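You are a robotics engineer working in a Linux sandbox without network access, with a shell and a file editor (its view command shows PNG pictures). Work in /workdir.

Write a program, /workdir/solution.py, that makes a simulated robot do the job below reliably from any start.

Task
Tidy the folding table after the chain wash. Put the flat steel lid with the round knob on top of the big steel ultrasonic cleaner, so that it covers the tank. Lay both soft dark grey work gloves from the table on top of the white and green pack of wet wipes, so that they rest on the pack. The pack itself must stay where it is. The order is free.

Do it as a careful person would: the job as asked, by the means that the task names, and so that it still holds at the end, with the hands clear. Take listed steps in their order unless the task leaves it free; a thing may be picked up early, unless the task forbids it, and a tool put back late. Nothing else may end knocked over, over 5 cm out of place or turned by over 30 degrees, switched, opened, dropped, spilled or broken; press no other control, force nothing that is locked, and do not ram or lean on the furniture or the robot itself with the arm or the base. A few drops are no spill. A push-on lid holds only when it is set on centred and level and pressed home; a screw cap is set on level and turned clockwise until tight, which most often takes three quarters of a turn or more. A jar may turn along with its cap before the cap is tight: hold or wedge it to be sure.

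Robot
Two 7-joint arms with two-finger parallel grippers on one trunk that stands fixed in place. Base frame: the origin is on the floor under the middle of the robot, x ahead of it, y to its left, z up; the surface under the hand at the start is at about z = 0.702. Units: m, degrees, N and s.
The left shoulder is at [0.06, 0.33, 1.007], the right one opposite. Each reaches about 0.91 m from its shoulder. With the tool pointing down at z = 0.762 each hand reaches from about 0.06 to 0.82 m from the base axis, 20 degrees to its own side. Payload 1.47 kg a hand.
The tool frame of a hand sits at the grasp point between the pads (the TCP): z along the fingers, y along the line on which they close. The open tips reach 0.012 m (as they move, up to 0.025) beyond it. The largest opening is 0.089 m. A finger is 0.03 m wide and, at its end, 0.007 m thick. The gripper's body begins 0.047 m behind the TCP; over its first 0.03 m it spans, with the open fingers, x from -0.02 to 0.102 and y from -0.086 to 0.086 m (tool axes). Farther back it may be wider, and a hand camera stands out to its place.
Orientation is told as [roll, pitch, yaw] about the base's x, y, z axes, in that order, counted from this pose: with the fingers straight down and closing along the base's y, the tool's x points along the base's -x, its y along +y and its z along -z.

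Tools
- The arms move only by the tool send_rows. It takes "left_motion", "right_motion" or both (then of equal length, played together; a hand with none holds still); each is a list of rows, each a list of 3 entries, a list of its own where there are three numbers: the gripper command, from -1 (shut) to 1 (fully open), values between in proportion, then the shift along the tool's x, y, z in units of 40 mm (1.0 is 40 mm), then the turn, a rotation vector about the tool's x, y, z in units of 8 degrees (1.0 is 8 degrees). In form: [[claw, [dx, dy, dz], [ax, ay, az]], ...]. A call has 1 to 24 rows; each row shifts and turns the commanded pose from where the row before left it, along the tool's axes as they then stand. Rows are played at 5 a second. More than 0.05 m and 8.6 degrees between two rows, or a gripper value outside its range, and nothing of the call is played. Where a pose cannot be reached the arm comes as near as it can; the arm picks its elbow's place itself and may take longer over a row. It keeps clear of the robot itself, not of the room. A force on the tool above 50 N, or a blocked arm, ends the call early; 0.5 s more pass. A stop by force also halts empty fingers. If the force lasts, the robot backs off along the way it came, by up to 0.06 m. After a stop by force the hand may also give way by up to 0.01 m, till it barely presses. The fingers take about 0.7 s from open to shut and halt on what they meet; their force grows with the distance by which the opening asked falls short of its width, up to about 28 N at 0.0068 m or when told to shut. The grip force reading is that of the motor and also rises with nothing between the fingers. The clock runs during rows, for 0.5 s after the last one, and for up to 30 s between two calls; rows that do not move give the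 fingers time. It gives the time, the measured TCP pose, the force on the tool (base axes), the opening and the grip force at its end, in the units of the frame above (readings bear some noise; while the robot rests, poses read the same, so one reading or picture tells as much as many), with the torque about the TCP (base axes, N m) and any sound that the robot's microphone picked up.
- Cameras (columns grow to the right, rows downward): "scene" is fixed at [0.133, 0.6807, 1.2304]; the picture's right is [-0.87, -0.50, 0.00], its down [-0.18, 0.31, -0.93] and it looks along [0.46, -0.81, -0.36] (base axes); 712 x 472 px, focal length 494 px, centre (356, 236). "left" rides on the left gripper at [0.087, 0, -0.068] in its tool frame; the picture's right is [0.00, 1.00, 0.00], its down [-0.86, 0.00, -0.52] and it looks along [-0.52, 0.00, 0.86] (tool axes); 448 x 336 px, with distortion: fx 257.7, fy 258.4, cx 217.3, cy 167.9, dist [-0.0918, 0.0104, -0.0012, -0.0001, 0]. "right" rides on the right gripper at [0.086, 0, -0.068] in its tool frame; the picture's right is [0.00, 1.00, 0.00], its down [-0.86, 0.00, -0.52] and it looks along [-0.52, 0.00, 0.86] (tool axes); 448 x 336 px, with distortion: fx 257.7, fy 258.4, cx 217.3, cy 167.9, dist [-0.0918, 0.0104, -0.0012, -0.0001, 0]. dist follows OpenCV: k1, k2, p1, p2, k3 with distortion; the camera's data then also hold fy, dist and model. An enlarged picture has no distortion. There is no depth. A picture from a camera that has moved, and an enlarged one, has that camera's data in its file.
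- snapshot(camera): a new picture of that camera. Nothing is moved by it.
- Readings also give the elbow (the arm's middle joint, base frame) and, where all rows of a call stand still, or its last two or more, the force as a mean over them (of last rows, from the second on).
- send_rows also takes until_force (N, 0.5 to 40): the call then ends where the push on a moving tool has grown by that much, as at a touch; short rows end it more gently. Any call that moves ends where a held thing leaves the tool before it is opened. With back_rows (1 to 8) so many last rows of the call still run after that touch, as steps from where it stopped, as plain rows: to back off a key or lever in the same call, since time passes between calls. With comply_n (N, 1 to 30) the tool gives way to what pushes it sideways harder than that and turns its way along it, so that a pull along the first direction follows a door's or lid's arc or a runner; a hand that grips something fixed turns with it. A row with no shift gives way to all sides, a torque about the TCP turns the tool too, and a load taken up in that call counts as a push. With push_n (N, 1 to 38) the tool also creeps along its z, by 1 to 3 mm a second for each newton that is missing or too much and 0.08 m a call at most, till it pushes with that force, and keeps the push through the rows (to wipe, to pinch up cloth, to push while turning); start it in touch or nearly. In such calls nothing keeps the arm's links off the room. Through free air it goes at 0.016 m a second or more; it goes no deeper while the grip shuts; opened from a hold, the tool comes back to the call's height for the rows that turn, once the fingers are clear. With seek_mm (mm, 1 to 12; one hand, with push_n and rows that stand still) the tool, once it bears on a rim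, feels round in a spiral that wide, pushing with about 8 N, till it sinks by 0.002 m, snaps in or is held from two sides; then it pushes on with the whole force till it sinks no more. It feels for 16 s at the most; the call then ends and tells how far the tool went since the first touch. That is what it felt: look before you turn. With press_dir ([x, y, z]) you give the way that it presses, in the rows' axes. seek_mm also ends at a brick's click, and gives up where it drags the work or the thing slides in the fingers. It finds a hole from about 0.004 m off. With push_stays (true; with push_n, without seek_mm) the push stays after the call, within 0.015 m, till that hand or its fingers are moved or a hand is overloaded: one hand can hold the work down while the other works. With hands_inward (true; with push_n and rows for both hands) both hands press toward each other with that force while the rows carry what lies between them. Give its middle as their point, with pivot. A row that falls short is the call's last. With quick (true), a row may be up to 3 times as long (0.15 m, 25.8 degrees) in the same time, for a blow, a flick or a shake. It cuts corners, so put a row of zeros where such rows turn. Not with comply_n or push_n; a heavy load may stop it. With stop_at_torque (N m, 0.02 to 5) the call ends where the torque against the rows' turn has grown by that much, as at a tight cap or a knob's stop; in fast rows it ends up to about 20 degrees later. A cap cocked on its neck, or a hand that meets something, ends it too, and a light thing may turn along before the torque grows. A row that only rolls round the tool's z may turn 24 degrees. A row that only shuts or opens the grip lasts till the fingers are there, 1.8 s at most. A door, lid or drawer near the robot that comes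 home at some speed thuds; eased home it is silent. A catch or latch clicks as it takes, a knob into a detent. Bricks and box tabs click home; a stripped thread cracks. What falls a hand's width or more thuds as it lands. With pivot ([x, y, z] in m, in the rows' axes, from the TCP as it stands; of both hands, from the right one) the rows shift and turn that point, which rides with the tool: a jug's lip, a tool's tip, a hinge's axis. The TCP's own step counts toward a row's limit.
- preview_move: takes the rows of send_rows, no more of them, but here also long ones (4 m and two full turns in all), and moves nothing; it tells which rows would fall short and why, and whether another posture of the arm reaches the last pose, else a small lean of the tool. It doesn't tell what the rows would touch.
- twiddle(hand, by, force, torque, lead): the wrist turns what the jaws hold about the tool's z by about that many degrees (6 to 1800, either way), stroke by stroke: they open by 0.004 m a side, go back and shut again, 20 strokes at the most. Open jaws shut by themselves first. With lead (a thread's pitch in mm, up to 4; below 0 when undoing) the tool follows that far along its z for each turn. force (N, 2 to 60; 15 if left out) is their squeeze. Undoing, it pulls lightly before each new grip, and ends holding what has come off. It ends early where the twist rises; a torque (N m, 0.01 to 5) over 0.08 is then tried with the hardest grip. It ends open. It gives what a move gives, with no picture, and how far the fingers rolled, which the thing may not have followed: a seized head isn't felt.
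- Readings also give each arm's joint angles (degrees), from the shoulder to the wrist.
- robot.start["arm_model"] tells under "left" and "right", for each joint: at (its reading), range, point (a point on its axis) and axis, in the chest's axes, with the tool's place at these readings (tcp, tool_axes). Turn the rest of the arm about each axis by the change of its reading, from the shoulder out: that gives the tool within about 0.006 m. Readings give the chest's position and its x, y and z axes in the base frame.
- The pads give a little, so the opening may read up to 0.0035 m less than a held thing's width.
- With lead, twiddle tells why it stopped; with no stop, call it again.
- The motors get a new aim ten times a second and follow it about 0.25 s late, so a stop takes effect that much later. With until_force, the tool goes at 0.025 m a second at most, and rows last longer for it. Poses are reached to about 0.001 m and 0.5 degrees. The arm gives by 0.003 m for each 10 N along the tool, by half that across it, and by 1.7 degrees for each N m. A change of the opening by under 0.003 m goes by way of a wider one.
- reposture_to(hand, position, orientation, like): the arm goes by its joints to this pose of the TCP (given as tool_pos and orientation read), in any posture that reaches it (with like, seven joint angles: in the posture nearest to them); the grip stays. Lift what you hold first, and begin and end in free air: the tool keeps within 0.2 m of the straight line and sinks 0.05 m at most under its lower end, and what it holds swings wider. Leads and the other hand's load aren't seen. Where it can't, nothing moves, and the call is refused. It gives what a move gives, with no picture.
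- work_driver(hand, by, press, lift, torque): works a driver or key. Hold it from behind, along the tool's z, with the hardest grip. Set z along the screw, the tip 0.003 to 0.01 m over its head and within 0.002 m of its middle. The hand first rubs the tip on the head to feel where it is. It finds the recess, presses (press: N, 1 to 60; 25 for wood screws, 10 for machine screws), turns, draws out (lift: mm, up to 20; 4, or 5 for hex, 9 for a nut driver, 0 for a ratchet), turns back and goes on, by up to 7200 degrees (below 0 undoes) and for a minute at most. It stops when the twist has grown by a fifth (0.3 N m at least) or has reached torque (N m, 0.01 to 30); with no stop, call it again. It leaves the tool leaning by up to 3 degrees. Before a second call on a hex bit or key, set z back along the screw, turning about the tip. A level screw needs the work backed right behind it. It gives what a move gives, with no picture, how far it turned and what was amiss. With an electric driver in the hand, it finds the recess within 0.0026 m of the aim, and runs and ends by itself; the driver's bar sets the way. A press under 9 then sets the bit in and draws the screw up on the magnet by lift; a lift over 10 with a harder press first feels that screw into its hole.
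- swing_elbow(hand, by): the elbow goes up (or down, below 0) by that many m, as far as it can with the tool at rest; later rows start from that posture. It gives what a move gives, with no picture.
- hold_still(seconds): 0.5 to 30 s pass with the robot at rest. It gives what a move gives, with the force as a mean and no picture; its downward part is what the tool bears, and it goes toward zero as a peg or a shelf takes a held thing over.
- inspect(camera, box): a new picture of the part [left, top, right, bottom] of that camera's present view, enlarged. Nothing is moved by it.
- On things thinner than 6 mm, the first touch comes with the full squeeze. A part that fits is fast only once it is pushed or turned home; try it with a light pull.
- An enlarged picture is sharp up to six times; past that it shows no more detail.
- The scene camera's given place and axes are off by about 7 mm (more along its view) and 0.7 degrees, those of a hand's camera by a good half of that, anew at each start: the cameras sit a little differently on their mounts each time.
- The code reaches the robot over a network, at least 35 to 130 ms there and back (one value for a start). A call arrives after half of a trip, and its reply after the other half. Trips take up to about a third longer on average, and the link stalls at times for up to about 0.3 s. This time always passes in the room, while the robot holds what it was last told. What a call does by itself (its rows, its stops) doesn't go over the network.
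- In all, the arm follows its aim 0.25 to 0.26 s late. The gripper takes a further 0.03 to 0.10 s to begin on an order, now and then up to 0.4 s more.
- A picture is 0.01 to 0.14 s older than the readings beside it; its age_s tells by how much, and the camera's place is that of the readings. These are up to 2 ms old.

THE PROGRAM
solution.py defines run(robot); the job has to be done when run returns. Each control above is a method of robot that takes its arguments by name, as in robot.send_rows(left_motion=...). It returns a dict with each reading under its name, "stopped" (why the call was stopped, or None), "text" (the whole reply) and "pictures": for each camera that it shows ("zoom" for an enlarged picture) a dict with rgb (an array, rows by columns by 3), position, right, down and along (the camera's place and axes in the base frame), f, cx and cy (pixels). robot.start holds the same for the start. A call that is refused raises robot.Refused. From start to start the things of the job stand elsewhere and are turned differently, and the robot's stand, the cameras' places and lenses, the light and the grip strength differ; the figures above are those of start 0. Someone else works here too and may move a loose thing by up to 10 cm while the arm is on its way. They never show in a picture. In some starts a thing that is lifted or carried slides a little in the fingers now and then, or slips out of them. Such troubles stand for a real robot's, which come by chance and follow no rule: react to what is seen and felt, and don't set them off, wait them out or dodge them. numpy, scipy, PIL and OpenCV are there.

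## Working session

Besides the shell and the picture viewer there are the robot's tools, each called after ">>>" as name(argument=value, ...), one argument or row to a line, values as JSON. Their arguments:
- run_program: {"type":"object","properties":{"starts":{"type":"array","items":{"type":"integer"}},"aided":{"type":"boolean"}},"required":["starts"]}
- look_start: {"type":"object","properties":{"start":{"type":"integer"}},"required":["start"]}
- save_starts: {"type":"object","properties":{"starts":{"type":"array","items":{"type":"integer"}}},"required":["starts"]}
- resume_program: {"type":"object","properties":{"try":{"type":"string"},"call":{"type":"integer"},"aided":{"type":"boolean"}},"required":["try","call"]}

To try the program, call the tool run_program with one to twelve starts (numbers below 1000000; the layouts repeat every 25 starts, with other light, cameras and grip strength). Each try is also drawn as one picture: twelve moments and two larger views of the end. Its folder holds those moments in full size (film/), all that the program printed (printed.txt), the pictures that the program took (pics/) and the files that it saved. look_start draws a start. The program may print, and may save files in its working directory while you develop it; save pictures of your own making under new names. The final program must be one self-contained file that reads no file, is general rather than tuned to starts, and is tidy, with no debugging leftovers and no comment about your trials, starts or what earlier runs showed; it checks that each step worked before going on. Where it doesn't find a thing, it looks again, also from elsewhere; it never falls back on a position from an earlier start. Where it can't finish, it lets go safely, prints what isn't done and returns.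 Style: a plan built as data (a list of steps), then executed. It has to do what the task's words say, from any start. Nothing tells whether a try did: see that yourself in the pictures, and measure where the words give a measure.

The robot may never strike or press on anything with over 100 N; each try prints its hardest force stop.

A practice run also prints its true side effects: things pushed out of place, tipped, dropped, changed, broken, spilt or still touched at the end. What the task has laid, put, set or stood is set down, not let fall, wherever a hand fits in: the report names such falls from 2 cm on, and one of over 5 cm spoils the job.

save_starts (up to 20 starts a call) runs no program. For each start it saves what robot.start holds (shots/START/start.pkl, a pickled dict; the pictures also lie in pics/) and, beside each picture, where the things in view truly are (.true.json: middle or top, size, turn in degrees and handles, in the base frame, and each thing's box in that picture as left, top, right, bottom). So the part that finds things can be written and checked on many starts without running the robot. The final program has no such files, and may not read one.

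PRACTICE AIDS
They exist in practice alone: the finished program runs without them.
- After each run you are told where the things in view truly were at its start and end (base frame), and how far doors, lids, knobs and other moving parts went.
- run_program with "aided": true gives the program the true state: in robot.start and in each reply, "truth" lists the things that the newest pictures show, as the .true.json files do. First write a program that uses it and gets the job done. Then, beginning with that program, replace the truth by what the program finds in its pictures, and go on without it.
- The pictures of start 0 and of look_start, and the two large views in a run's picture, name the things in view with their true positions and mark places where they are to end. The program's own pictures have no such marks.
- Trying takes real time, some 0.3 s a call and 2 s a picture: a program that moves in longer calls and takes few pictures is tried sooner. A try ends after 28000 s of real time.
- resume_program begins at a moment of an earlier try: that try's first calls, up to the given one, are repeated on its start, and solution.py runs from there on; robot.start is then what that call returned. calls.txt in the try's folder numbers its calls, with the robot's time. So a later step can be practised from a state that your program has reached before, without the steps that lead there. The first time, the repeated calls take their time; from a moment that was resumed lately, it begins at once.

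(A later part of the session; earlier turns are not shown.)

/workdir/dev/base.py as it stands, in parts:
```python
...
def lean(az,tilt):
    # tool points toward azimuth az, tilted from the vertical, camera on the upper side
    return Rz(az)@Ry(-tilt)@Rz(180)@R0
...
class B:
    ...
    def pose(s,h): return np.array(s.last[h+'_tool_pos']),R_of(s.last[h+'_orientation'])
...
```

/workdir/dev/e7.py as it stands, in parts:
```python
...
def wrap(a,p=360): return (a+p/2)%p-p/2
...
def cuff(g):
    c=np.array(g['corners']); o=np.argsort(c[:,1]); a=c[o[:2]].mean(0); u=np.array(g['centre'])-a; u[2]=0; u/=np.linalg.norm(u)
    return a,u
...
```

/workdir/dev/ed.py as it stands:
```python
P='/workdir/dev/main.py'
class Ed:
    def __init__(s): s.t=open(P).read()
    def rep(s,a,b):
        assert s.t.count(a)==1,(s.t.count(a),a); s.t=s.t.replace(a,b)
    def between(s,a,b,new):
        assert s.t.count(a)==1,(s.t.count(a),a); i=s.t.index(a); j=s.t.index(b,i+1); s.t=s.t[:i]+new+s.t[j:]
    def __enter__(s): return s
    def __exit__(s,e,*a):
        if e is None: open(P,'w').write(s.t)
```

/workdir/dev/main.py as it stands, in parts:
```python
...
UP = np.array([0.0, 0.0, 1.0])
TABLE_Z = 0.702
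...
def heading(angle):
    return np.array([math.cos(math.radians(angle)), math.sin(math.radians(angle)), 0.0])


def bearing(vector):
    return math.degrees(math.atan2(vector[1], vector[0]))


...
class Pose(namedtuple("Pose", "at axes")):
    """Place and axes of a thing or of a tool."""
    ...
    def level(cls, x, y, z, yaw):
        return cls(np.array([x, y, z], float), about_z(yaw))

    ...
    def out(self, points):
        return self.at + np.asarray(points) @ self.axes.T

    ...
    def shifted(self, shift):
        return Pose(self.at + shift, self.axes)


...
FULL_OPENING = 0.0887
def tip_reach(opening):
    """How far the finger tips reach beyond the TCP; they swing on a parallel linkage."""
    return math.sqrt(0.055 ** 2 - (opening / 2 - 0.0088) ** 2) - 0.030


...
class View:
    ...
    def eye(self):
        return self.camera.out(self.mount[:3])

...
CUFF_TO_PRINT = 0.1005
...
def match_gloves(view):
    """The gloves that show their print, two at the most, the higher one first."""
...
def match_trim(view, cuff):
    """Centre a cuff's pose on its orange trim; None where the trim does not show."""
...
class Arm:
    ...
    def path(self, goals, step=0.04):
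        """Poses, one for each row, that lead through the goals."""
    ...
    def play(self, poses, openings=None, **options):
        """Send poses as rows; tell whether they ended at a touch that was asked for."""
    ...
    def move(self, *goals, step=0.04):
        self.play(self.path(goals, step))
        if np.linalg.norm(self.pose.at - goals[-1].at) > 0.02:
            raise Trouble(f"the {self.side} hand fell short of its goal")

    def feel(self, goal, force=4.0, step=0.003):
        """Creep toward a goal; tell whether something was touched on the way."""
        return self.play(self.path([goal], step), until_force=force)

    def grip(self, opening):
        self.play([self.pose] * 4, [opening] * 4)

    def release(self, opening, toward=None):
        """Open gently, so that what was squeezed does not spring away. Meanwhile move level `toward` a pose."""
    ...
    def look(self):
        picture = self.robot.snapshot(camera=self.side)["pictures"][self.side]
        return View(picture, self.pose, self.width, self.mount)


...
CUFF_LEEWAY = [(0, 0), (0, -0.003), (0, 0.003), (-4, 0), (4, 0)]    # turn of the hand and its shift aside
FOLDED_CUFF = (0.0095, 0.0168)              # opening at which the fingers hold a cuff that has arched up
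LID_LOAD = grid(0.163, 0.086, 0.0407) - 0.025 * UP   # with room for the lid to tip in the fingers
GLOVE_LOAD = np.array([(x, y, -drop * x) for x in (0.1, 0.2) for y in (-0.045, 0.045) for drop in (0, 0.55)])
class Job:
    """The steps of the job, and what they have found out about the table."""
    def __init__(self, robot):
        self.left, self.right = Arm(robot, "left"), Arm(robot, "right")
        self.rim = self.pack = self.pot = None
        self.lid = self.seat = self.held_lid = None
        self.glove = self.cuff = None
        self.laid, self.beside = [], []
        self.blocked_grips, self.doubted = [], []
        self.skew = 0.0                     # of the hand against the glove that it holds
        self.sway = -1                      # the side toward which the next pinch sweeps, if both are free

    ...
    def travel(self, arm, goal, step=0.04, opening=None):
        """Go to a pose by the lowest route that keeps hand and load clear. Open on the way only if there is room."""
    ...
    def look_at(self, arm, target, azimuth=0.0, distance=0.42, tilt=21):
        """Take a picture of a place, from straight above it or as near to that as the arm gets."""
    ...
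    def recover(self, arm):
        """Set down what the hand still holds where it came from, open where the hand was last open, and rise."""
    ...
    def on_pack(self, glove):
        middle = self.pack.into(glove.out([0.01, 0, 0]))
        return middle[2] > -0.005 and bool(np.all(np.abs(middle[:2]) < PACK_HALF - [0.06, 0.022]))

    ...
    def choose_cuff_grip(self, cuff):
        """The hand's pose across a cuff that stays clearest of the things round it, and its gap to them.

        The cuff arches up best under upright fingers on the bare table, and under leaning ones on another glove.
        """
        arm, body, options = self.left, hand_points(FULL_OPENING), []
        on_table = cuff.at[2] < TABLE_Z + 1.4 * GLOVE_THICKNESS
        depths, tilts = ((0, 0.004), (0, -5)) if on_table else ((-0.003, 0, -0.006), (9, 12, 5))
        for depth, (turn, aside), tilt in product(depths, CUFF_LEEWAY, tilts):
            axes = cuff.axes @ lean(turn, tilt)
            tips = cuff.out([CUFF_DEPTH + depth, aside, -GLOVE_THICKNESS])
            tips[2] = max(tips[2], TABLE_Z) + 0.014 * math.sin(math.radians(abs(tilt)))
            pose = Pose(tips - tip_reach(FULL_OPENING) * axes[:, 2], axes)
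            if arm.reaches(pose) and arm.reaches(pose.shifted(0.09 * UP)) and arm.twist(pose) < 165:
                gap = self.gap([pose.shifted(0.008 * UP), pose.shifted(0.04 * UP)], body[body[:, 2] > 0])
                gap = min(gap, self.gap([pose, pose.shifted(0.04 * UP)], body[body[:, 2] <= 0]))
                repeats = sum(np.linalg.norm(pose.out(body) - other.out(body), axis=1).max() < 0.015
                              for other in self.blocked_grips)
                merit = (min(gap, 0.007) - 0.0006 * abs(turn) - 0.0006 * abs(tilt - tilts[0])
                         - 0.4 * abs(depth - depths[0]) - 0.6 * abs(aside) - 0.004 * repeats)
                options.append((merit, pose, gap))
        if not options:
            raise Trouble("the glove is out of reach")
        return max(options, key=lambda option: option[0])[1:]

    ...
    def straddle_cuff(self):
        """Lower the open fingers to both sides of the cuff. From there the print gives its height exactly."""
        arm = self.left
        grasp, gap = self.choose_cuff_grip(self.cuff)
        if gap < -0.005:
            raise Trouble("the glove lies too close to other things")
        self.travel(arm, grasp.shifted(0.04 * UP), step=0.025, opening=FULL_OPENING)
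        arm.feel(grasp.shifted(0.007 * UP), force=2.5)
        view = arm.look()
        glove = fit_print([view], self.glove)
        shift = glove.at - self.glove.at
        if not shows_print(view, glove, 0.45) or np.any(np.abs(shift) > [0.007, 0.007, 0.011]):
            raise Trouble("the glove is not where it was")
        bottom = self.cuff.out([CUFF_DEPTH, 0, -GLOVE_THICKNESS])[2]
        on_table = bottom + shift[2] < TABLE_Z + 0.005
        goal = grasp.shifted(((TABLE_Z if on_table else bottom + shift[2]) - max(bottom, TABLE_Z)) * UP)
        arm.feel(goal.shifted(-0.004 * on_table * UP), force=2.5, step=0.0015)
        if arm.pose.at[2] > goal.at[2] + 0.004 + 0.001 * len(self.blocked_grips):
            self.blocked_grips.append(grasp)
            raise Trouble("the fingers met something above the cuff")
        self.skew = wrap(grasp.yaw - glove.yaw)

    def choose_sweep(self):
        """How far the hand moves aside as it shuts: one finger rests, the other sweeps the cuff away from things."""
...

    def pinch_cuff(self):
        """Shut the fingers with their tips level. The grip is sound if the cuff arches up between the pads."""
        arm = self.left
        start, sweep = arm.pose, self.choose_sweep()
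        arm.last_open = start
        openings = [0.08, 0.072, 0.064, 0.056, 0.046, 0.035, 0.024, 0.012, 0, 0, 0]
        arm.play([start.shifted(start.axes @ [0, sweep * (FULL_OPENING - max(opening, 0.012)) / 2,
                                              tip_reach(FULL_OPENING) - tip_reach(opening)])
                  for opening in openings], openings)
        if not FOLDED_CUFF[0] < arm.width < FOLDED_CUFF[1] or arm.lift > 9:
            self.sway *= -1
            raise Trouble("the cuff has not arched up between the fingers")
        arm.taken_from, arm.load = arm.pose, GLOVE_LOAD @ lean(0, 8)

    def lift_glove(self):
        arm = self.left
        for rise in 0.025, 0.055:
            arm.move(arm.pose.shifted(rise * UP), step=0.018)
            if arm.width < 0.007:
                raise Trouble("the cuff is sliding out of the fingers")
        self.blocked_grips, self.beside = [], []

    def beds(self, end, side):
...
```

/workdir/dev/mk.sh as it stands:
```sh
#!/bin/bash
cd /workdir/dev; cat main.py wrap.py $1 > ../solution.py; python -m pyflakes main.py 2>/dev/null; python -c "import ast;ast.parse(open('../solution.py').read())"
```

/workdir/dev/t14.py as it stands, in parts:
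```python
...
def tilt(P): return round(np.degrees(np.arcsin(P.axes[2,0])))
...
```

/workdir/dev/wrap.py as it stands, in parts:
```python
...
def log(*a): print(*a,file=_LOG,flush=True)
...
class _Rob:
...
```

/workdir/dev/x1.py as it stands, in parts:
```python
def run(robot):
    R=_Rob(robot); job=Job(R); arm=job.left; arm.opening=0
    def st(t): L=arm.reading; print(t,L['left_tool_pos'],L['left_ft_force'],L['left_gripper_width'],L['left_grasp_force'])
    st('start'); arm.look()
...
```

```bash
cd /workdir/dev; cat px.py | cut -c1-260; echo ----; cat px1.py | cut -c1-260; echo ----; grep -l "^CYC" ../runs/*/log.txt; cat pin2.py
```

```text
def setup9(robot):
    R=_Rob(robot); j=Job(R); a=j.left
    j.rim=Pose.level(.718,-.061,.964,92); j.pot=Pose.level(.652,.208,.812,0); j.pack=Pose.level(.438,-.069,.792,-6)
    j.glove=Pose.level(.495,.21,.7185,86)
    return j,a
def quick(j,a):
    v=j.look_at(a,j.glove.out([-.045,0,0]),j.glove.yaw,.23,2)
    g=[g for g in match_gloves(v) if not j.on_pack(g)][0]
    g=Pose(v.eye+(g.at-v.eye)*(.7185-v.eye[2])/(g.at[2]-v.eye[2]),g.axes); j.glove=g
    c=Pose(g.out([-CUFF_TO_PRINT,0,0]),g.axes); j.cuff=match_trim(v,c) or c
def gl(a): return min([t for t in a.reading['truth'] if t['name']=='work glove'],key=lambda t:t['centre'][2],default={'top_z':0,'centre':[0,0,0]})
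OP=[0.08, 0.072, 0.064, 0.056, 0.046, 0.035, 0.024, 0.012, 0, 0, 0]
def cycle(j,a,tilt,turn,bias,h,sink=0,depth=0,home=(.47,.15,85),pic=False,push=0,aside=0):
    quick(j,a); c=j.cuff; ax=c.axes@lean(turn,tilt); tips=c.out([CUFF_DEPTH+depth,aside,0]); tips[2]=TABLE_Z+h+.011*math.sin(math.radians(abs(tilt)))
    G=Pose(tips-tip_reach(FULL_OPENING)*ax[:,2],ax); a.opening=FULL_OPENING
    a.move(G.shifted(.03*UP),step=.025); a.move(G.shifted(.012*UP),step=.01); t=a.feel(G,force=2.5,step=.0015); s=a.pose; dz=s.at[2]-G.at[2]
    a.play([s.shifted(s.axes@[0,bias*(FULL_OPENING-max(o,.012))/2,tip_reach(FULL_OPENING)-tip_reach(o)+sink*min(1,(FULL_OPENING-o)/.035)]) for o in OP],OP,**({'push_n':push} if push else {}))
    w0,F,top=a.width,a.reading['left_ft_force'][2],gl(a)['top_z']
    if pic: a.look()
    P=a.pose; w1=-1; hang=0
    try:
        if not .009<w0<.0165 or F>8: raise Trouble('bad')
        a.move(P.shifted(.06*UP),step=.02); w1=a.width; g=gl(a); hang=(round(g['centre'][2]*1000-a.pose.at[2]*1000),round(g['top_z']*1000-a.pose.at[2]*1000))
        B=Pose(np.r_[home[:2],P.at[2]+.005],lean(home[2]+turn,tilt)); a.move(B.shifted(.03*UP),B,step=.02) if w1>.007 else a.move(P.shifted(.004*UP),step=.02)
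    except Trouble as e: hang=str(e)[:20]
    log('CYC',_N[0],'tilt',tilt,'turn',turn,'bias',bias,'dep',depth,aside,'T' if t else '-','z %.1f>%.1f'%(s.at[2]*1000,P.at[2]*1000),'F',F,'w',w0,w1,'top',top,hang)
    j.glove=Pose.level(*(a.pose.at+.07*heading(a.pose.yaw-turn))[:2],.7185,a.pose.yaw-turn)
    a.release(FULL_OPENING); a.move(a.pose.shifted(.05*UP),step=.02)
----
def run(robot):
    j,a=setup9(robot); rng=np.random.default_rng(0)
    for depth,tilt,(turn,bias,aside) in product((.006,.011,.016),(0,-5,5,10),((0,-1,0),(0,0,.003),(-5,-1,-.003),(5,0,0))):
        cycle(j,a,tilt,turn,bias,-.005,depth=depth,aside=aside)
----
../runs/022_start9/log.txt
../runs/023_start9/log.txt
../runs/024_start9/log.txt
../runs/025_start9/log.txt
../runs/026_start9/log.txt
../runs/027_start9/log.txt
../runs/028_start9/log.txt
../runs/035_start9/log.txt
import sys,re,math
rows=[]
for d in sys.argv[1:]:
    L=[l for l in open(d+'/log.txt').read().split('\n') if 'pic ' not in l and 'look_at' not in l]
    for i,l in enumerate(L):
        if l.startswith('  pinch_cuff'):
            s=[x for x in L[:i] if x.startswith('  straddle_cuff')][-1]; c=[x for x in L[:i] if x.startswith('STEP straddle')][-1]; sw=[x for x in L[:i] if x.startswith('STEP choose_sweep')][-1]
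            v=[eval(x) for x in re.findall(r'\[[-0-9., ]+\]',s)[:3]]; cz=eval(c.split('cuff=')[1])
            dep=(v[0][0]-cz[0][0])*math.cos(math.radians(cz[1]))+(v[0][1]-cz[0][1])*math.sin(math.radians(cz[1]))
            m=re.search(r'F \[(.*?)\] w (\S+)',l); F=float(m.group(1).split(',')[2]); w=float(m.group(2))
            rows.append(('stack' if cz[0][2]>726 else 'table',v[0][2],f"{d.split('/')[-1]:12s} tilt {v[1][1]:5.1f} depth {dep:4.1f} sweep {eval(sw.split('sweep ')[1])[0]/1000:5.2f} F {F:5.1f} w {w*1000:4.1f}",'' if 9.5<w*1000<16.8 and F<=9 else 'BAD'))
for r in sorted(rows): print(*r)
```

```bash
cd /workdir/dev; cat > py0.py <<'E'

def setup9(robot):
    R=_Rob(robot); j=Job(R); a=j.left
    j.rim=Pose.level(.718,-.061,.964,92); j.pot=Pose.level(.652,.208,.812,0); j.pack=Pose.level(.438,-.069,.792,-6)
    j.glove=Pose.level(.495,.21,.7185,86); a.mount=np.array([-1.8,3.0,2.1,-9.5,-3.6,8.4])/1000
    return j,a
def quick(j,a):
    v=j.look_at(a,j.glove.out([-.045,0,0]),j.glove.yaw,.23,2)
    gs=[g for g in match_gloves(v) if not j.on_pack(g)]
    if not gs:
        v=j.look_at(a,j.glove.out([-.045,0,0]),j.glove.yaw,.36,10); gs=[g for g in match_gloves(v) if not j.on_pack(g)]
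    g=gs[0]
    g=Pose(v.eye+(g.at-v.eye)*(.7185-v.eye[2])/(g.at[2]-v.eye[2]),g.axes); j.glove=g
    c=Pose(g.out([-CUFF_TO_PRINT,0,0]),g.axes); j.cuff=match_trim(v,c) or c
def gl(a): return min([t for t in a.reading.get('truth',[]) if t['name']=='work glove'],key=lambda t:t['centre'][2],default={'top_z':0,'centre':[0,0,0]})
OP=[0.08, 0.072, 0.064, 0.056, 0.046, 0.035, 0.024, 0.012, 0, 0, 0]
def cycle(j,a,rng,tilt,depth,prof,bias,aside=0,turn=0,mid=None,ops=OP):
    quick(j,a); c=j.cuff; ax=c.axes@lean(turn,tilt); tips=c.out([depth/1000,aside/1000,0]); tips[2]=TABLE_Z+.014*math.sin(math.radians(abs(tilt)))
    G=Pose(tips-tip_reach(FULL_OPENING)*ax[:,2],ax)
    j.travel(a,G.shifted(.03*UP),step=.025,opening=FULL_OPENING); a.move(G.shifted(.008*UP),step=.01); t=a.feel(G.shifted(-.004*UP),force=2.5,step=.0015); s=a.pose
    h=lambda o: np.interp(o*1000,*zip(*sorted(prof)))/1000
    at=lambda o: s.shifted(s.axes@[0,bias*(FULL_OPENING-max(o,.012))/2,tip_reach(FULL_OPENING)-tip_reach(o)]+h(o)*UP)
    if h(FULL_OPENING)>.001: a.play([at(FULL_OPENING)]*2)
    note=''
    if mid:
        o1=[o for o in ops if o>mid]+[mid,mid]; a.play([at(o) for o in o1],o1); L=a.reading; a.look()
        note='mid %d F %s w %s gf %s top %s'%(_N[0],L['left_ft_force'],L['left_gripper_width'],L['left_grasp_force'],gl(a)['top_z']); ops=[o for o in ops if o<mid]
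    a.play([at(o) for o in ops],ops)
    w0,F,top=a.width,a.lift,gl(a)['top_z']; P=a.pose; good=.0095<w0<.0168 and F<9; w1=''
    if good:
        a.move(P.shifted(.05*UP),step=.025); w1=a.width
        B=Pose(np.r_[.44+rng.uniform(-.01,.01),.16+rng.uniform(-.01,.01),P.at[2]+.005],lean(85+rng.uniform(-8,8),tilt)); a.move(B.shifted(.03*UP),B,step=.02)
        j.glove=Pose.level(*(a.pose.at+.065*heading(a.pose.yaw))[:2],.7185,a.pose.yaw); a.release(FULL_OPENING)
    else: a.look(); a.play([P.shifted(.003*UP)]); a.release(FULL_OPENING,s)
    log('CYC',_N[0],'tilt',tilt,'dep',depth,'prof',prof,'bias',bias,'aside',aside,'turn',turn,'T' if t else '-','F',F,'w',w0,w1,'top',top,note,'' if good else 'BAD')
    a.move(a.pose.shifted(.05*UP),step=.025)
def loop(robot,cases,seed=0):
    j,a=setup9(robot); rng=np.random.default_rng(seed); errs=0
    for k,c in enumerate(cases):
        try: cycle(j,a,rng,**c)
        except Exception as e:
            log('X',k,repr(e)[:100]); errs+=1
            if errs>3: return
            try: a.release(FULL_OPENING); a.move(a.pose.shifted(.05*UP),step=.025)
            except Exception: pass
            if a.width<.07: log('X jammed'); return
E
cat > py1.py <<'E'
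PR=[[(0,0),(90,0)],[(56,0),(80,4)],[(50,0),(80,7)],[(0,-2),(80,-2),(89,0)]]
def run(robot):
    loop(robot,[dict(tilt=t,depth=d,prof=p,bias=b) for b in (-1,1,-1,1) for t,d in ((0,36),(0,28),(8,36)) for p in PR])
E
./mk.sh "py0.py py1.py" 2>/dev/null
```

```text
(no output)
```

>>> resume_program(
  try="021_start9",
  call=69,
  aided=true,
)

```text
refused: try: one of 038_start218, 039_start6019, 039_start4010, 039_start223, 039_start218, 039_start3000, 039_start1007, 039_start5011, 039_start224, 039_start7022, 039_start2005, 040_start2005
```

```bash
cd /workdir/dev; grep -E "STEP (calibrate_left|find_pot|gloves_are|find_glove)|  lay_glove " ../runs/039_start218/log.txt | cut -c1-140; grep -E " 1[23][0-9]\.[0-9] s" ../runs/039_start218/calls.txt
```

```text
STEP calibrate_left_camera [0.1, 3.6, 3.4, -1.3, -1.6, -0.1] [5.8, -7.0, -16.2, 6.0, 4.4, -0.0]
STEP find_pot pot=([654.8, 208.4, 812.0], 0.0, 0.0)
STEP gloves_are_laid pack=([356.0, -90.4, 792.0], 6.0, 0.0) False []
STEP find_glove cuff=([494.1, 99.5, 736.4], 81.8, 0.0)
  lay_glove 4 t 122.9 [281.2, -137.1, 869.3] [0.1, 15.1, -168.3] F [0.0, 0.7, -0.4] w 0.0133  
  lay_glove 17 t 126.9 [282.3, -134.9, 817.1] [-0.1, 14.7, -168.4] F [0.6, -0.3, 0.0] w 0.0133  
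  lay_glove 9 t 129.9 [282.3, -134.7, 817.0] [-0.2, 14.6, -167.9] F [-0.4, 0.2, 0.1] w 0.089  
  lay_glove 6 t 131.7 [281.0, -133.7, 905.6] [-0.1, 14.6, -167.8] F [0.4, 0.6, 0.3] w 0.089  
STEP gloves_are_laid pack=([356.0, -90.4, 792.0], 6.0, 0.0) False [([-4.0, -29.2, 20.6], 5)]
STEP find_glove cuff=([457.8, 114.6, 717.8], 77.7, 0.0)
  lay_glove 4 t 165.9 [273.3, -62.1, 867.0] [0.1, 15.3, -178.3] F [-0.2, 0.1, -0.5] w 0.0124  
  lay_glove 17 t 169.9 [274.1, -62.0, 817.7] [-0.1, 14.8, -178.8] F [-0.1, 0.4, 1.1] w 0.0124  
  lay_glove 9 t 173.3 [273.9, -61.9, 817.6] [-0.1, 14.8, -178.8] F [-0.6, 0.8, 0.7] w 0.0888  
  lay_glove 6 t 175.1 [273.5, -61.2, 906.8] [-0.1, 14.8, -178.8] F [0.1, -0.6, -0.4] w 0.0888  
STEP gloves_are_laid pack=([356.0, -90.4, 792.0], 6.0, 0.0) True [([-12.5, 31.8, 20.1], -4)]
65 120.5 s send_rows
66 121.5 s send_rows
67 122.9 s send_rows
68 126.9 s send_rows
69 129.9 s send_rows
70 131.7 s send_rows
71 133.1 s send_rows
72 133.2 s snapshot
73 135.6 s snapshot
```

```bash
cd /workdir/dev; sed -i 's/j.pack=Pose.level(.438,-.069,.792,-6)/j.pack=Pose.level(.356,-.0904,.792,6)/; s/j.glove=Pose.level(.495,.21,.7185,86); a.mount=np.array(\[-1.8,3.0,2.1,-9.5,-3.6,8.4\])/j.glove=Pose.level(.479,.213,.7185,78); a.mount=np.array([0.1,3.6,3.4,-1.3,-1.6,-0.1])/' py0.py; ./mk.sh "py0.py py1.py" 2>/dev/null
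```

```text
(no output)
```

>>> resume_program(
  try="039_start218",
  call=70,
  aided=true,
)

```text
start 218: the program ran to its end; ended at 956 s after 503 calls; force stops 0; side effects: none; picture: runs/041_start218/film.png
truly, at the start (base frame, m): steel lid middle [0.608, -0.35, 0.716], turned -90.0 degrees; cleaner rim top [0.718, -0.061, 0.964], turned -88.0 degrees; work glove middle [0.506, 0.204, 0.726]; wet wipes pack middle [0.355, -0.091, 0.744], turned 6.0 degrees; work glove middle [0.501, 0.212, 0.71]; wipes flap middle [0.362, -0.079, 0.791], turned to -0.0 degrees (shut 0.0, open 150.0); wire dipping basket middle [0.655, 0.209, 0.97], turned -90.0 degrees; length of bicycle chain middle [0.456, -0.2, 0.705], turned 0.0 degrees; time button middle [0.635, -0.125, 0.802], slid to -0.0 (shut 0.0, open 0.002); three chain link middle [0.482, -0.2, 0.705], turned to -0.0 degrees (shut 0.0, open 80.0); twenty-four chain link middle [0.469, -0.247, 0.705], turned to -0.0 degrees (shut 0.0, open 80.0); run button middle [0.634, -0.088, 0.802], slid to -0.0 (shut 0.0, open 0.002); twenty-three chain link middle [0.482, -0.247, 0.705], turned to 0.0 degrees (shut 0.0, open 80.0); dome lid middle [0.655, 0.209, 0.833], turned -90.0 degrees; five chain link middle [0.507, -0.2, 0.705], turned to -0.0 degrees (shut 0.0, open 80.0); twenty-one chain link middle [0.507, -0.248, 0.705], turned to 0.0 degrees (shut 0.0, open 80.0)
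truly, at the end (base frame, m): steel lid middle [0.719, -0.063, 0.969], turned 2.0 degrees; cleaner rim top [0.718, -0.061, 0.964], turned -88.0 degrees; work glove middle [0.356, -0.116, 0.8]; wet wipes pack middle [0.355, -0.091, 0.744], turned 6.0 degrees; work glove middle [0.439, 0.246, 0.71]; melter power button middle [0.572, 0.151, 0.735], slid to -0.0 (shut 0.0, open 0.002); wax melter middle [0.664, 0.208, 0.89], turned -90.0 degrees; dome lid middle [0.655, 0.209, 0.833], turned -90.0 degrees; wire dipping basket middle [0.655, 0.209, 0.97], turned -90.0 degrees; wipes flap middle [0.362, -0.079, 0.791], turned to -0.0 degrees (shut 0.0, open 150.0); ultrasonic cleaner middle [0.719, -0.079, 0.833], turned -88.0 degrees; length of bicycle chain middle [0.456, -0.2, 0.705], turned 0.0 degrees; three chain link middle [0.482, -0.2, 0.705], turned to -0.0 degrees (shut 0.0, open 80.0); five chain link middle [0.507, -0.2, 0.705], turned to -0.0 degrees (shut 0.0, open 80.0); six chain link middle [0.52, -0.2, 0.705], turned to -0.0 degrees (shut 0.0, open 80.0); seven chain link middle [0.533, -0.2, 0.705], turned to -0.0 degrees (shut 0.0, open 80.0)
truly, parts that move: wipes flap turns from 0 (shut) to 150 (open) degrees: -0 at the start, -0 to -0 on the way, -0 at the end; time button slides from 0 (shut) to 2 (open) mm: -0 at the start, -0 to -0 on the way, -0 at the end; three chain link turns from 0 (shut) to 80 (open) degrees: -0 at the start, -0 to -0 on the way, -0 at the end; twenty-four chain link turns from 0 (shut) to 80 (open) degrees: -0 at the start, -0 to -0 on the way, -0 at the end; run button slides from 0 (shut) to 2 (open) mm: -0 at the start, -0 to -0 on the way, -0 at the end; twenty-three chain link turns from 0 (shut) to 80 (open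) degrees: 0 at the start, 0 to 0 on the way, 0 at the end; five chain link turns from 0 (shut) to 80 (open) degrees: -0 at the start, -0 to -0 on the way, -0 at the end; twenty-one chain link turns from 0 (shut) to 80 (open) degrees: 0 at the start, 0 to 0 on the way, 0 at the end
```

```bash
cd /workdir/dev; cat > cyc.py <<'E'
import sys,re,collections
R=collections.defaultdict(list)
for d in sys.argv[1:]:
  for l in open(d+'/log.txt'):
    if l.startswith('X'): print(l.strip())
    m=re.match(r'CYC (\d+) (tilt.*) bias (\S+) (aside.*) [T-] F (\S+) w (\S+)',l)
    if m: R[m[2]+' '+m[4]].append('%s:%.0f/%.0f%s'%('-' if m[3][0]=='-' else '+' if m[3]!='0' else '0',float(m[6])*1000,float(m[5]),'!#'+m[1] if 'BAD' in l else ''))
for k,v in R.items(): print(k.replace(' aside 0 turn 0','').ljust(58),*v)
E
python cyc.py ../runs/041_start218
```

```text
X 34 Trouble('stopped in row 3 (left hand): the held thing left the tool; the commanded pose is now the m
tilt 0 dep 36 prof [(0, 0), (90, 0)]                       -:13/3 +:12/-0 -:12/-0 +:13/4
tilt 0 dep 36 prof [(56, 0), (80, 4)]                      -:13/8 +:12/3 -:13/-0 +:14/6
tilt 0 dep 36 prof [(50, 0), (80, 7)]                      -:13/2 +:12/0 -:12/3 +:13/2
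tilt 0 dep 36 prof [(0, -2), (80, -2), (89, 0)]            -:12/7 +:13/5 -:13/8 +:13/4
tilt 0 dep 28 prof [(0, 0), (90, 0)]                       -:18/3!#6 +:8/18!#21 -:18/3!#37 +:17/2!#53
tilt 0 dep 28 prof [(56, 0), (80, 4)]                      -:12/-1 +:13/-0 -:12/1 +:12/3
tilt 0 dep 28 prof [(50, 0), (80, 7)]                      -:12/3 +:12/3 -:13/6 +:14/1
tilt 0 dep 28 prof [(0, -2), (80, -2), (89, 0)]            -:18/6!#10 +:13/9!#25 -:18/8!#41 +:12/3
tilt 8 dep 36 prof [(0, 0), (90, 0)]                       -:19/2!#12 +:19/2!#27 -:18/2!#43 +:19/2!#58
tilt 8 dep 36 prof [(56, 0), (80, 4)]                      -:13/0 +:13/1 -:13/-0 +:13/2
tilt 8 dep 36 prof [(50, 0), (80, 7)]                      -:13/3 +:13/-0 +:13/0
tilt 8 dep 36 prof [(0, -2), (80, -2), (89, 0)]            -:13/5 +:19/9!#31 -:18/7!#47 +:18/5!#62
```

```bash
cd /workdir/dev; cat > /tmp/e.py <<'E'
import sys; sys.path.insert(0,'/workdir/dev')
from ed import Ed
with Ed() as e:
    e.between('''    def pinch_cuff(self):''','''        if not FOLDED_CUFF[0]''','''    def pinch_cuff(self):
        """Shut the fingers while their tips sink. They drag the cuff's edges down, so it arches up between the pads."""
        arm = self.left
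        start, sweep = arm.pose, self.choose_sweep()
        arm.last_open = start
        openings = [FULL_OPENING, 0.08, 0.072, 0.064, 0.056, 0.046, 0.035, 0.024, 0.012, 0, 0, 0]
        heights = np.interp(openings, *(TABLE_DIP if start.at[2] < TABLE_Z + 0.022 else STACK_DIP))
        arm.play([start.shifted(height * UP + start.axes @ [0, sweep * (FULL_OPENING - max(opening, 0.012)) / 2,
                                                            tip_reach(FULL_OPENING) - tip_reach(opening)])
                  for opening, height in zip(openings, heights)], openings)
''')
    e.rep('''LID_LOAD =''','''TABLE_DIP = (0.056, 0.08), (0.0, 0.004)
STACK_DIP = (0.056, 0.08), (-0.002, 0.002)
LID_LOAD =''')
    e.rep("((-0.003, 0, -0.006), (9, 12, 5))","((-0.003, 0, -0.006), STACK_TILTS)")
    e.rep('''LID_LOAD =''','''STACK_TILTS = (9, 12, 5)
LID_LOAD =''')
E
python /tmp/e.py
cat > py2.py <<'E'
HOME=np.array([.44,.125])
def ends(x):
    C=np.array(x['corners']); m=C[np.argsort(C[:,1])[:2]].mean(0); return m,bearing(C.mean(0)-m)+2
def gs(a): return sorted([t for t in a.reading['truth'] if t['name']=='work glove'],key=lambda t:-t['centre'][2])
def drag(j,a,shift):
    c=j.cuff; P=Pose(c.out([.05,0,0])+tip_reach(0)*UP,lean(c.yaw,0)); a.grip(0); j.travel(a,P.shifted(.012*UP),step=.025); a.feel(P.shifted(-.012*UP),force=2,step=.001)
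    h=a.pose; a.play([h,h,*a.path([h.shifted(shift)],.005)],push_n=5); a.move(a.pose.shifted(.06*UP),step=.02); j.glove=j.glove.shifted(shift)
def see(j,a):
    v=j.look_at(a,j.glove.out([-.045,0,0]),j.glove.yaw,.23,2); g=match_gloves(v)[0]; z=.735 if gs(a)[0]['centre'][2]>.72 else .7185
    j.glove=g=Pose(v.eye+(g.at-v.eye)*(z-v.eye[2])/(g.at[2]-v.eye[2]),g.axes)
    c=Pose(g.out([-CUFF_TO_PRINT,0,0]),g.axes); j.cuff=match_trim(v,c) or c
def stack(j,a,rng,tilt,dip,sway):
    global STACK_TILTS,STACK_DIP
    STACK_TILTS=(tilt,); STACK_DIP=((.056,.08),(dip[1]/1000,dip[0]/1000)); note=''
    see(j,a); d=np.r_[HOME-j.cuff.at[:2],0]
    if np.linalg.norm(d)>.04: drag(j,a,d); see(j,a); note='dragged'
    j.blocked_grips=[]; j.choose_sweep=lambda: sway
    j.straddle_cuff(); s=a.pose; c=j.cuff; g0=gs(a); off=None
    if len(g0)==2: d=np.array(g0[1]['centre'])-g0[0]['centre']; off=(round(1000*d@c.axes[:,0]),round(1000*d@s.axes[:,1]),round(wrap(ends(g0[1])[1]-c.yaw)),round(g0[0]['centre'][2]*1000))
    try: j.pinch_cuff(); good=True
    except Trouble as e: good=False; note+=' '+str(e)[:20]
    w0,F,P=a.width,a.lift,a.pose
    if good:
        a.move(P.shifted(.05*UP),step=.025); note+=' after %s %s'%(a.width,[round(x['top_z']*1000) for x in gs(a)])
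        low=[x for x in gs(a) if x['centre'][2]<.716]
        m,d=ends(low[-1]); B=Pose(np.r_[(m+(.033+rng.uniform(-.016,.008))*heading(d)+rng.uniform(-.016,.016)*heading(d-90))[:2],.752],lean(d+rng.uniform(-5,5),9)); a.move(B.shifted(.04*UP),step=.025)
        a.move(B.shifted(.01*UP),step=.015); a.feel(B,force=2.5); j.glove=Pose.level(*(a.pose.at+.065*heading(a.pose.yaw))[:2],.735,a.pose.yaw); a.release(FULL_OPENING)
    else: a.look(); a.release(FULL_OPENING,s)
    log('CYC',_N[0],'tilt',tilt,'dip',dip,'' if s.at[2]>.724 else 'TABLE','bias',sway,'aside 0 turn 0 - F',F,'w',w0,'off',off,'z %.1f'%(s.at[2]*1000),note,'' if good else 'BAD')
    a.move(a.pose.shifted(.05*UP),step=.025)
def loop2(robot,cases,seed=0):
    j,a=setup9(robot); rng=np.random.default_rng(seed); errs=0; j.glove=Pose.level(.508,.2,.735,82)
    for k,c in enumerate(cases):
        try: stack(j,a,rng,*c)
        except Exception as e:
            log('X',k,repr(e)[:100]); errs+=1
            if errs>5: return
            try: j.recover(a)
            except Exception: pass
            if a.width<.07 and a.width>.001: log('X jammed'); return
E
cat > py3.py <<'E'
V=[(0,(0,0)),(0,(2,-2)),(0,(0,-4)),(9,(2,-2)),(9,(0,-4)),(9,(0,0)),(5,(1,-5))]
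def run(robot): loop2(robot,[(*V[k%7],(-1,1)[k%2]) for k in range(42)])
E
./mk.sh "py0.py py2.py py3.py" 2>/dev/null; grep -E "STEP find_glove|find_glove>" ../runs/039_start218/log.txt | head -5 | cut -c1-120;  grep -E " (9[0-9]|10[0-3])\.[0-9] s" ../runs/039_start218/calls.txt
```

```text
  pic 24 find_glove>search 
  find_glove>look_at>travel 12 t 98.0 [488.4, 77.3, 906.2] [-0.5, 28.3, -98.9] F [0.4, 0.4, -1.4] w 0.0889  
  pic 25 find_glove>look_at 
  find_glove>look_at>travel 4 t 101.4 [499.4, 143.3, 886.8] [0.1, 1.6, -98.2] F [0.5, -0.6, -1.1] w 0.0889  
  pic 26 find_glove>look_at 
51 90.8 s send_rows
52 90.9 s snapshot
53 93.5 s snapshot
54 98.0 s send_rows
55 98.1 s snapshot
56 101.4 s send_rows
57 101.5 s snapshot
```

>>> resume_program(
  try="039_start218",
  call=55,
  aided=true,
)

```text
start 218: the program ran to its end; ended at 649 s after 322 calls; force stops 0; side effects: glove on the floor; glove on the floor; picture: runs/042_start218/film.png
truly, at the start (base frame, m): steel lid middle [0.608, -0.35, 0.716], turned -90.0 degrees; cleaner rim top [0.718, -0.061, 0.964], turned -88.0 degrees; work glove middle [0.506, 0.204, 0.726]; wet wipes pack middle [0.355, -0.091, 0.744], turned 6.0 degrees; work glove middle [0.501, 0.212, 0.71]; wipes flap middle [0.362, -0.079, 0.791], turned to -0.0 degrees (shut 0.0, open 150.0); wire dipping basket middle [0.655, 0.209, 0.97], turned -90.0 degrees; length of bicycle chain middle [0.456, -0.2, 0.705], turned 0.0 degrees; time button middle [0.635, -0.125, 0.802], slid to -0.0 (shut 0.0, open 0.002); three chain link middle [0.482, -0.2, 0.705], turned to -0.0 degrees (shut 0.0, open 80.0); twenty-four chain link middle [0.469, -0.247, 0.705], turned to -0.0 degrees (shut 0.0, open 80.0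); run button middle [0.634, -0.088, 0.802], slid to -0.0 (shut 0.0, open 0.002); twenty-three chain link middle [0.482, -0.247, 0.705], turned to 0.0 degrees (shut 0.0, open 80.0); dome lid middle [0.655, 0.209, 0.833], turned -90.0 degrees; five chain link middle [0.507, -0.2, 0.705], turned to -0.0 degrees (shut 0.0, open 80.0); twenty-one chain link middle [0.507, -0.248, 0.705], turned to 0.0 degrees (shut 0.0, open 80.0)
truly, at the end (base frame, m): steel lid middle [0.719, -0.063, 0.969], turned 2.0 degrees; cleaner rim top [0.718, -0.061, 0.964], turned -88.0 degrees; work glove middle [0.04, 0.835, 0.007]; wet wipes pack middle [0.355, -0.091, 0.744], turned 6.0 degrees; work glove middle [0.079, 0.802, 0.024]
truly, parts that move: wipes flap turns from 0 (shut) to 150 (open) degrees: -0 at the start, -0 to -0 on the way, -0 at the end; time button slides from 0 (shut) to 2 (open) mm: -0 at the start, -0 to -0 on the way, -0 at the end; three chain link turns from 0 (shut) to 80 (open) degrees: -0 at the start, -0 to -0 on the way, -0 at the end; twenty-four chain link turns from 0 (shut) to 80 (open) degrees: -0 at the start, -0 to -0 on the way, -0 at the end; run button slides from 0 (shut) to 2 (open) mm: -0 at the start, -0 to -0 on the way, -0 at the end; twenty-three chain link turns from 0 (shut) to 80 (open) degrees: 0 at the start, 0 to 0 on the way, 0 at the end; five chain link turns from 0 (shut) to 80 (open) degrees: -0 at the start, -0 to -0 on the way, -0 at the end; twenty-one chain link turns from 0 (shut) to 80 (open) degrees: 0 at the start, 0 to 0 on the way, 0 at the end
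```

```bash
cd /workdir/dev; grep -E "^(CYC|X)" ../runs/042_start218/log.txt | sed 's/aside 0 turn 0 - //' | cut -c1-150
```

```text
CYC 3 tilt 0 dip (0, 0)  bias -1 F 0.7 w 0.0132 off (8, -6, 5, 726) z 732.2 dragged after 0.0132 [810, 720] 
CYC 5 tilt 0 dip (2, -2)  bias 1 F 1.3 w 0.0128 off (-1, 14, 1, 726) z 730.9  after 0.0127 [806, 720] 
CYC 7 tilt 0 dip (0, -4)  bias -1 F 2.5 w 0.013 off (15, 8, -4, 726) z 732.5  after 0.0122 [804, 720] 
CYC 9 tilt 9 dip (2, -2)  bias 1 F -0.9 w 0.0127 off (8, 5, -1, 726) z 733.9  after 0.0127 [806, 720] 
CYC 11 tilt 9 dip (0, -4)  bias -1 F 0.1 w 0.0125 off (12, -8, 2, 726) z 733.6  after 0.0125 [807, 720] 
CYC 14 tilt 9 dip (0, 0)  bias 1 F -0.2 w 0.0117 off (6, 28, -5, 726) z 733.9 dragged after 0.0117 [809, 720] 
CYC 16 tilt 5 dip (1, -5)  bias -1 F 3.2 w 0.0137 off (8, 0, -3, 727) z 731.9  after 0.0133 [802, 720] 
CYC 19 tilt 0 dip (0, 0)  bias 1 F 0.8 w 0.013 off (17, 7, 2, 726) z 731.2 dragged after 0.013 [809, 720] 
CYC 22 tilt 0 dip (2, -2)  bias -1 F 1.0 w 0.0129 off (23, 4, 3, 726) z 732.9 dragged after 0.0129 [804, 720] 
CYC 25 tilt 0 dip (0, -4)  bias 1 F 2.1 w 0.0124 off (-3, 20, -7, 726) z 733.6 dragged after 0.0118 [804, 720] 
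CYC 27 tilt 9 dip (2, -2)  bias -1 F 1.8 w 0.0132 off (-1, 3, -3, 726) z 732.6  after 0.0132 [807, 720] 
CYC 29 tilt 9 dip (0, -4)  bias 1 F -0.4 w 0.0132 off (13, 12, -2, 726) z 734.3  after 0.0132 [807, 720] 
CYC 31 tilt 9 dip (0, 0)  bias -1 F -0.7 w 0.0127 off (-2, 6, 2, 726) z 733.3  after 0.0127 [810, 720] 
CYC 33 tilt 5 dip (1, -5)  bias 1 F 0.9 w 0.0128 off (12, 13, -17, 726) z 733.4  after 0.0128 [804, 720] 
CYC 35 tilt 0 dip (0, 0)  bias -1 F 0.3 w 0.0133 off (11, 14, -10, 726) z 730.8  after 0.0133 [809, 720] 
CYC 39 tilt 0 dip (2, -2)  bias 1 F 5.8 w 0.0075 off (62, -14, -22, 724) z 725.4 dragged the cuff has not arc BAD
CYC 43 tilt 0 dip (0, -4) TABLE bias -1 F 18.0 w 0.005 off (71, -27, -35, 721) z 720.9 dragged the cuff has not arc BAD
CYC 45 tilt 9 dip (2, -2) TABLE bias 1 F -0.1 w 0.0128 off (77, -23, 38, 720) z 720.4  after 0.0128 [793, 720] 
CYC 48 tilt 9 dip (0, -4) TABLE bias -1 F -0.7 w 0.0125 off (584, -570, 70, 710) z 714.7 dragged after 0.0125 [790, 18] 
X 19 IndexError('list index out of range')
X 20 IndexError('list index out of range')
X 21 IndexError('list index out of range')
X 22 IndexError('list index out of range')
X 23 IndexError('list index out of range')
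X 24 IndexError('list index out of range')
```

```bash
cd /workdir/dev; cat > /tmp/e.py <<'E'
import sys; sys.path.insert(0,'/workdir/dev')
from ed import Ed
with Ed() as e:
    e.rep('''TABLE_DIP = (0.056, 0.08), (0.0, 0.004)
STACK_DIP = (0.056, 0.08), (-0.002, 0.002)
STACK_TILTS = (9, 12, 5)
''','')
    e.rep("((-0.003, 0, -0.006), STACK_TILTS)","((-0.003, 0, -0.006), (9, 12, 5))")
    e.rep('''FOLDED_CUFF = ''','''DIP = 0.004                                 # how far the finger tips sink while they begin to squeeze a cuff
FOLDED_CUFF = ''')
    e.rep('''np.interp(openings, *(TABLE_DIP if start.at[2] < TABLE_Z + 0.022 else STACK_DIP))''','''np.interp(openings, (0.056, 0.08), (0, DIP))''')
    e.rep('''        arm.feel(goal.shifted(-0.004 * on_table * UP), force=2.5, step=0.0015)
''','''        arm.feel(goal.shifted(-(DIP + self.deeper) * UP), force=2.5, step=0.0015)
''')
    e.rep('''            self.sway *= -1
            raise Trouble''','''            self.sway *= -1
            self.deeper = min(self.deeper + DIP, 3 * DIP) if arm.width < FOLDED_CUFF[0] else 0.0
            arm.move(arm.pose.shifted(0.003 * UP))
            raise Trouble''')
    e.rep('''        self.blocked_grips, self.beside = [], []
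''','''        self.blocked_grips, self.beside, self.deeper = [], [], 0.0
''')
    e.rep('''        self.sway = -1 ''','''        self.deeper = 0.0                   # added reach after a pinch that has passed over the cuff's edge
        self.sway = -1 ''')
E
python /tmp/e.py; ./mk.sh 2>/dev/null; cp main.py main_v7.py; grep -n "def straddle_cuff" -A 55 main.py
```

```text
1040:    def straddle_cuff(self):
1041-        """Lower the open fingers to both sides of the cuff. From there the print gives its height exactly."""
1042-        arm = self.left
1043-        grasp, gap = self.choose_cuff_grip(self.cuff)
1044-        if gap < -0.005:
1045-            raise Trouble("the glove lies too close to other things")
1046-        self.travel(arm, grasp.shifted(0.04 * UP), step=0.025, opening=FULL_OPENING)
1047-        arm.feel(grasp.shifted(0.007 * UP), force=2.5)
1048-        view = arm.look()
1049-        glove = fit_print([view], self.glove)
1050-        shift = glove.at - self.glove.at
1051-        if not shows_print(view, glove, 0.45) or np.any(np.abs(shift) > [0.007, 0.007, 0.011]):
1052-            raise Trouble("the glove is not where it was")
1053-        bottom = self.cuff.out([CUFF_DEPTH, 0, -GLOVE_THICKNESS])[2]
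1054-        on_table = bottom + shift[2] < TABLE_Z + 0.005
1055-        goal = grasp.shifted(((TABLE_Z if on_table else bottom + shift[2]) - max(bottom, TABLE_Z)) * UP)
1056-        arm.feel(goal.shifted(-(DIP + self.deeper) * UP), force=2.5, step=0.0015)
1057-        if arm.pose.at[2] > goal.at[2] + 0.004 + 0.001 * len(self.blocked_grips):
1058-            self.blocked_grips.append(grasp)
1059-            raise Trouble("the fingers met something above the cuff")
1060-        self.skew = wrap(grasp.yaw - glove.yaw)
1061-
1062-    def choose_sweep(self):
1063-        """How far the hand moves aside as it shuts: one finger rests, the other sweeps the cuff away from things."""
1064-        start, options = self.left.pose, []
1065-        rooms = [min(0.06, self.gap([start.shifted(-GLOVE_THICKNESS * UP)], finger_points(FULL_OPENING, side)))
1066-                 for side in (-1, 1)]
1067-        side = np.sign(rooms[1] - rooms[0] + 0.01 * self.sway)
1068-        for share in 1.0, 0.75, 0.5, 0.25, 0.0:
1069-            end = start.shifted(start.axes @ [0, 0.038 * side * share, -0.02])
1070-            options.append((min(0.005, self.gap([end], hand_points(0.012))) + 0.001 * share, side * share))
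1071-        return max(options)[1]
1072-
1073-    def pinch_cuff(self):
1074-        """Shut the fingers while their tips sink. They drag the cuff's edges down, so it arches up between the pads."""
1075-        arm = self.left
1076-        start, sweep = arm.pose, self.choose_sweep()
1077-        arm.last_open = start
1078-        openings = [FULL_OPENING, 0.08, 0.072, 0.064, 0.056, 0.046, 0.035, 0.024, 0.012, 0, 0, 0]
1079-        heights = np.interp(openings, (0.056, 0.08), (0, DIP))
1080-        arm.play([start.shifted(height * UP + start.axes @ [0, sweep * (FULL_OPENING - max(opening, 0.012)) / 2,
1081-                                                            tip_reach(FULL_OPENING) - tip_reach(opening)])
1082-                  for opening, height in zip(openings, heights)], openings)
1083-        if not FOLDED_CUFF[0] < arm.width < FOLDED_CUFF[1] or arm.lift > 9:
1084-            self.sway *= -1
1085-            self.deeper = min(self.deeper + DIP, 3 * DIP) if arm.width < FOLDED_CUFF[0] else 0.0
1086-            arm.move(arm.pose.shifted(0.003 * UP))
1087-            raise Trouble("the cuff has not arched up between the fingers")
1088-        arm.taken_from, arm.load = arm.pose, GLOVE_LOAD @ lean(0, 8)
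1089-
1090-    def lift_glove(self):
1091-        arm = self.left
1092-        for rise in 0.025, 0.055:
1093-            arm.move(arm.pose.shifted(rise * UP), step=0.018)
1094-            if arm.width < 0.007:
1095-                raise Trouble("the cuff is sliding out of the fingers")
```

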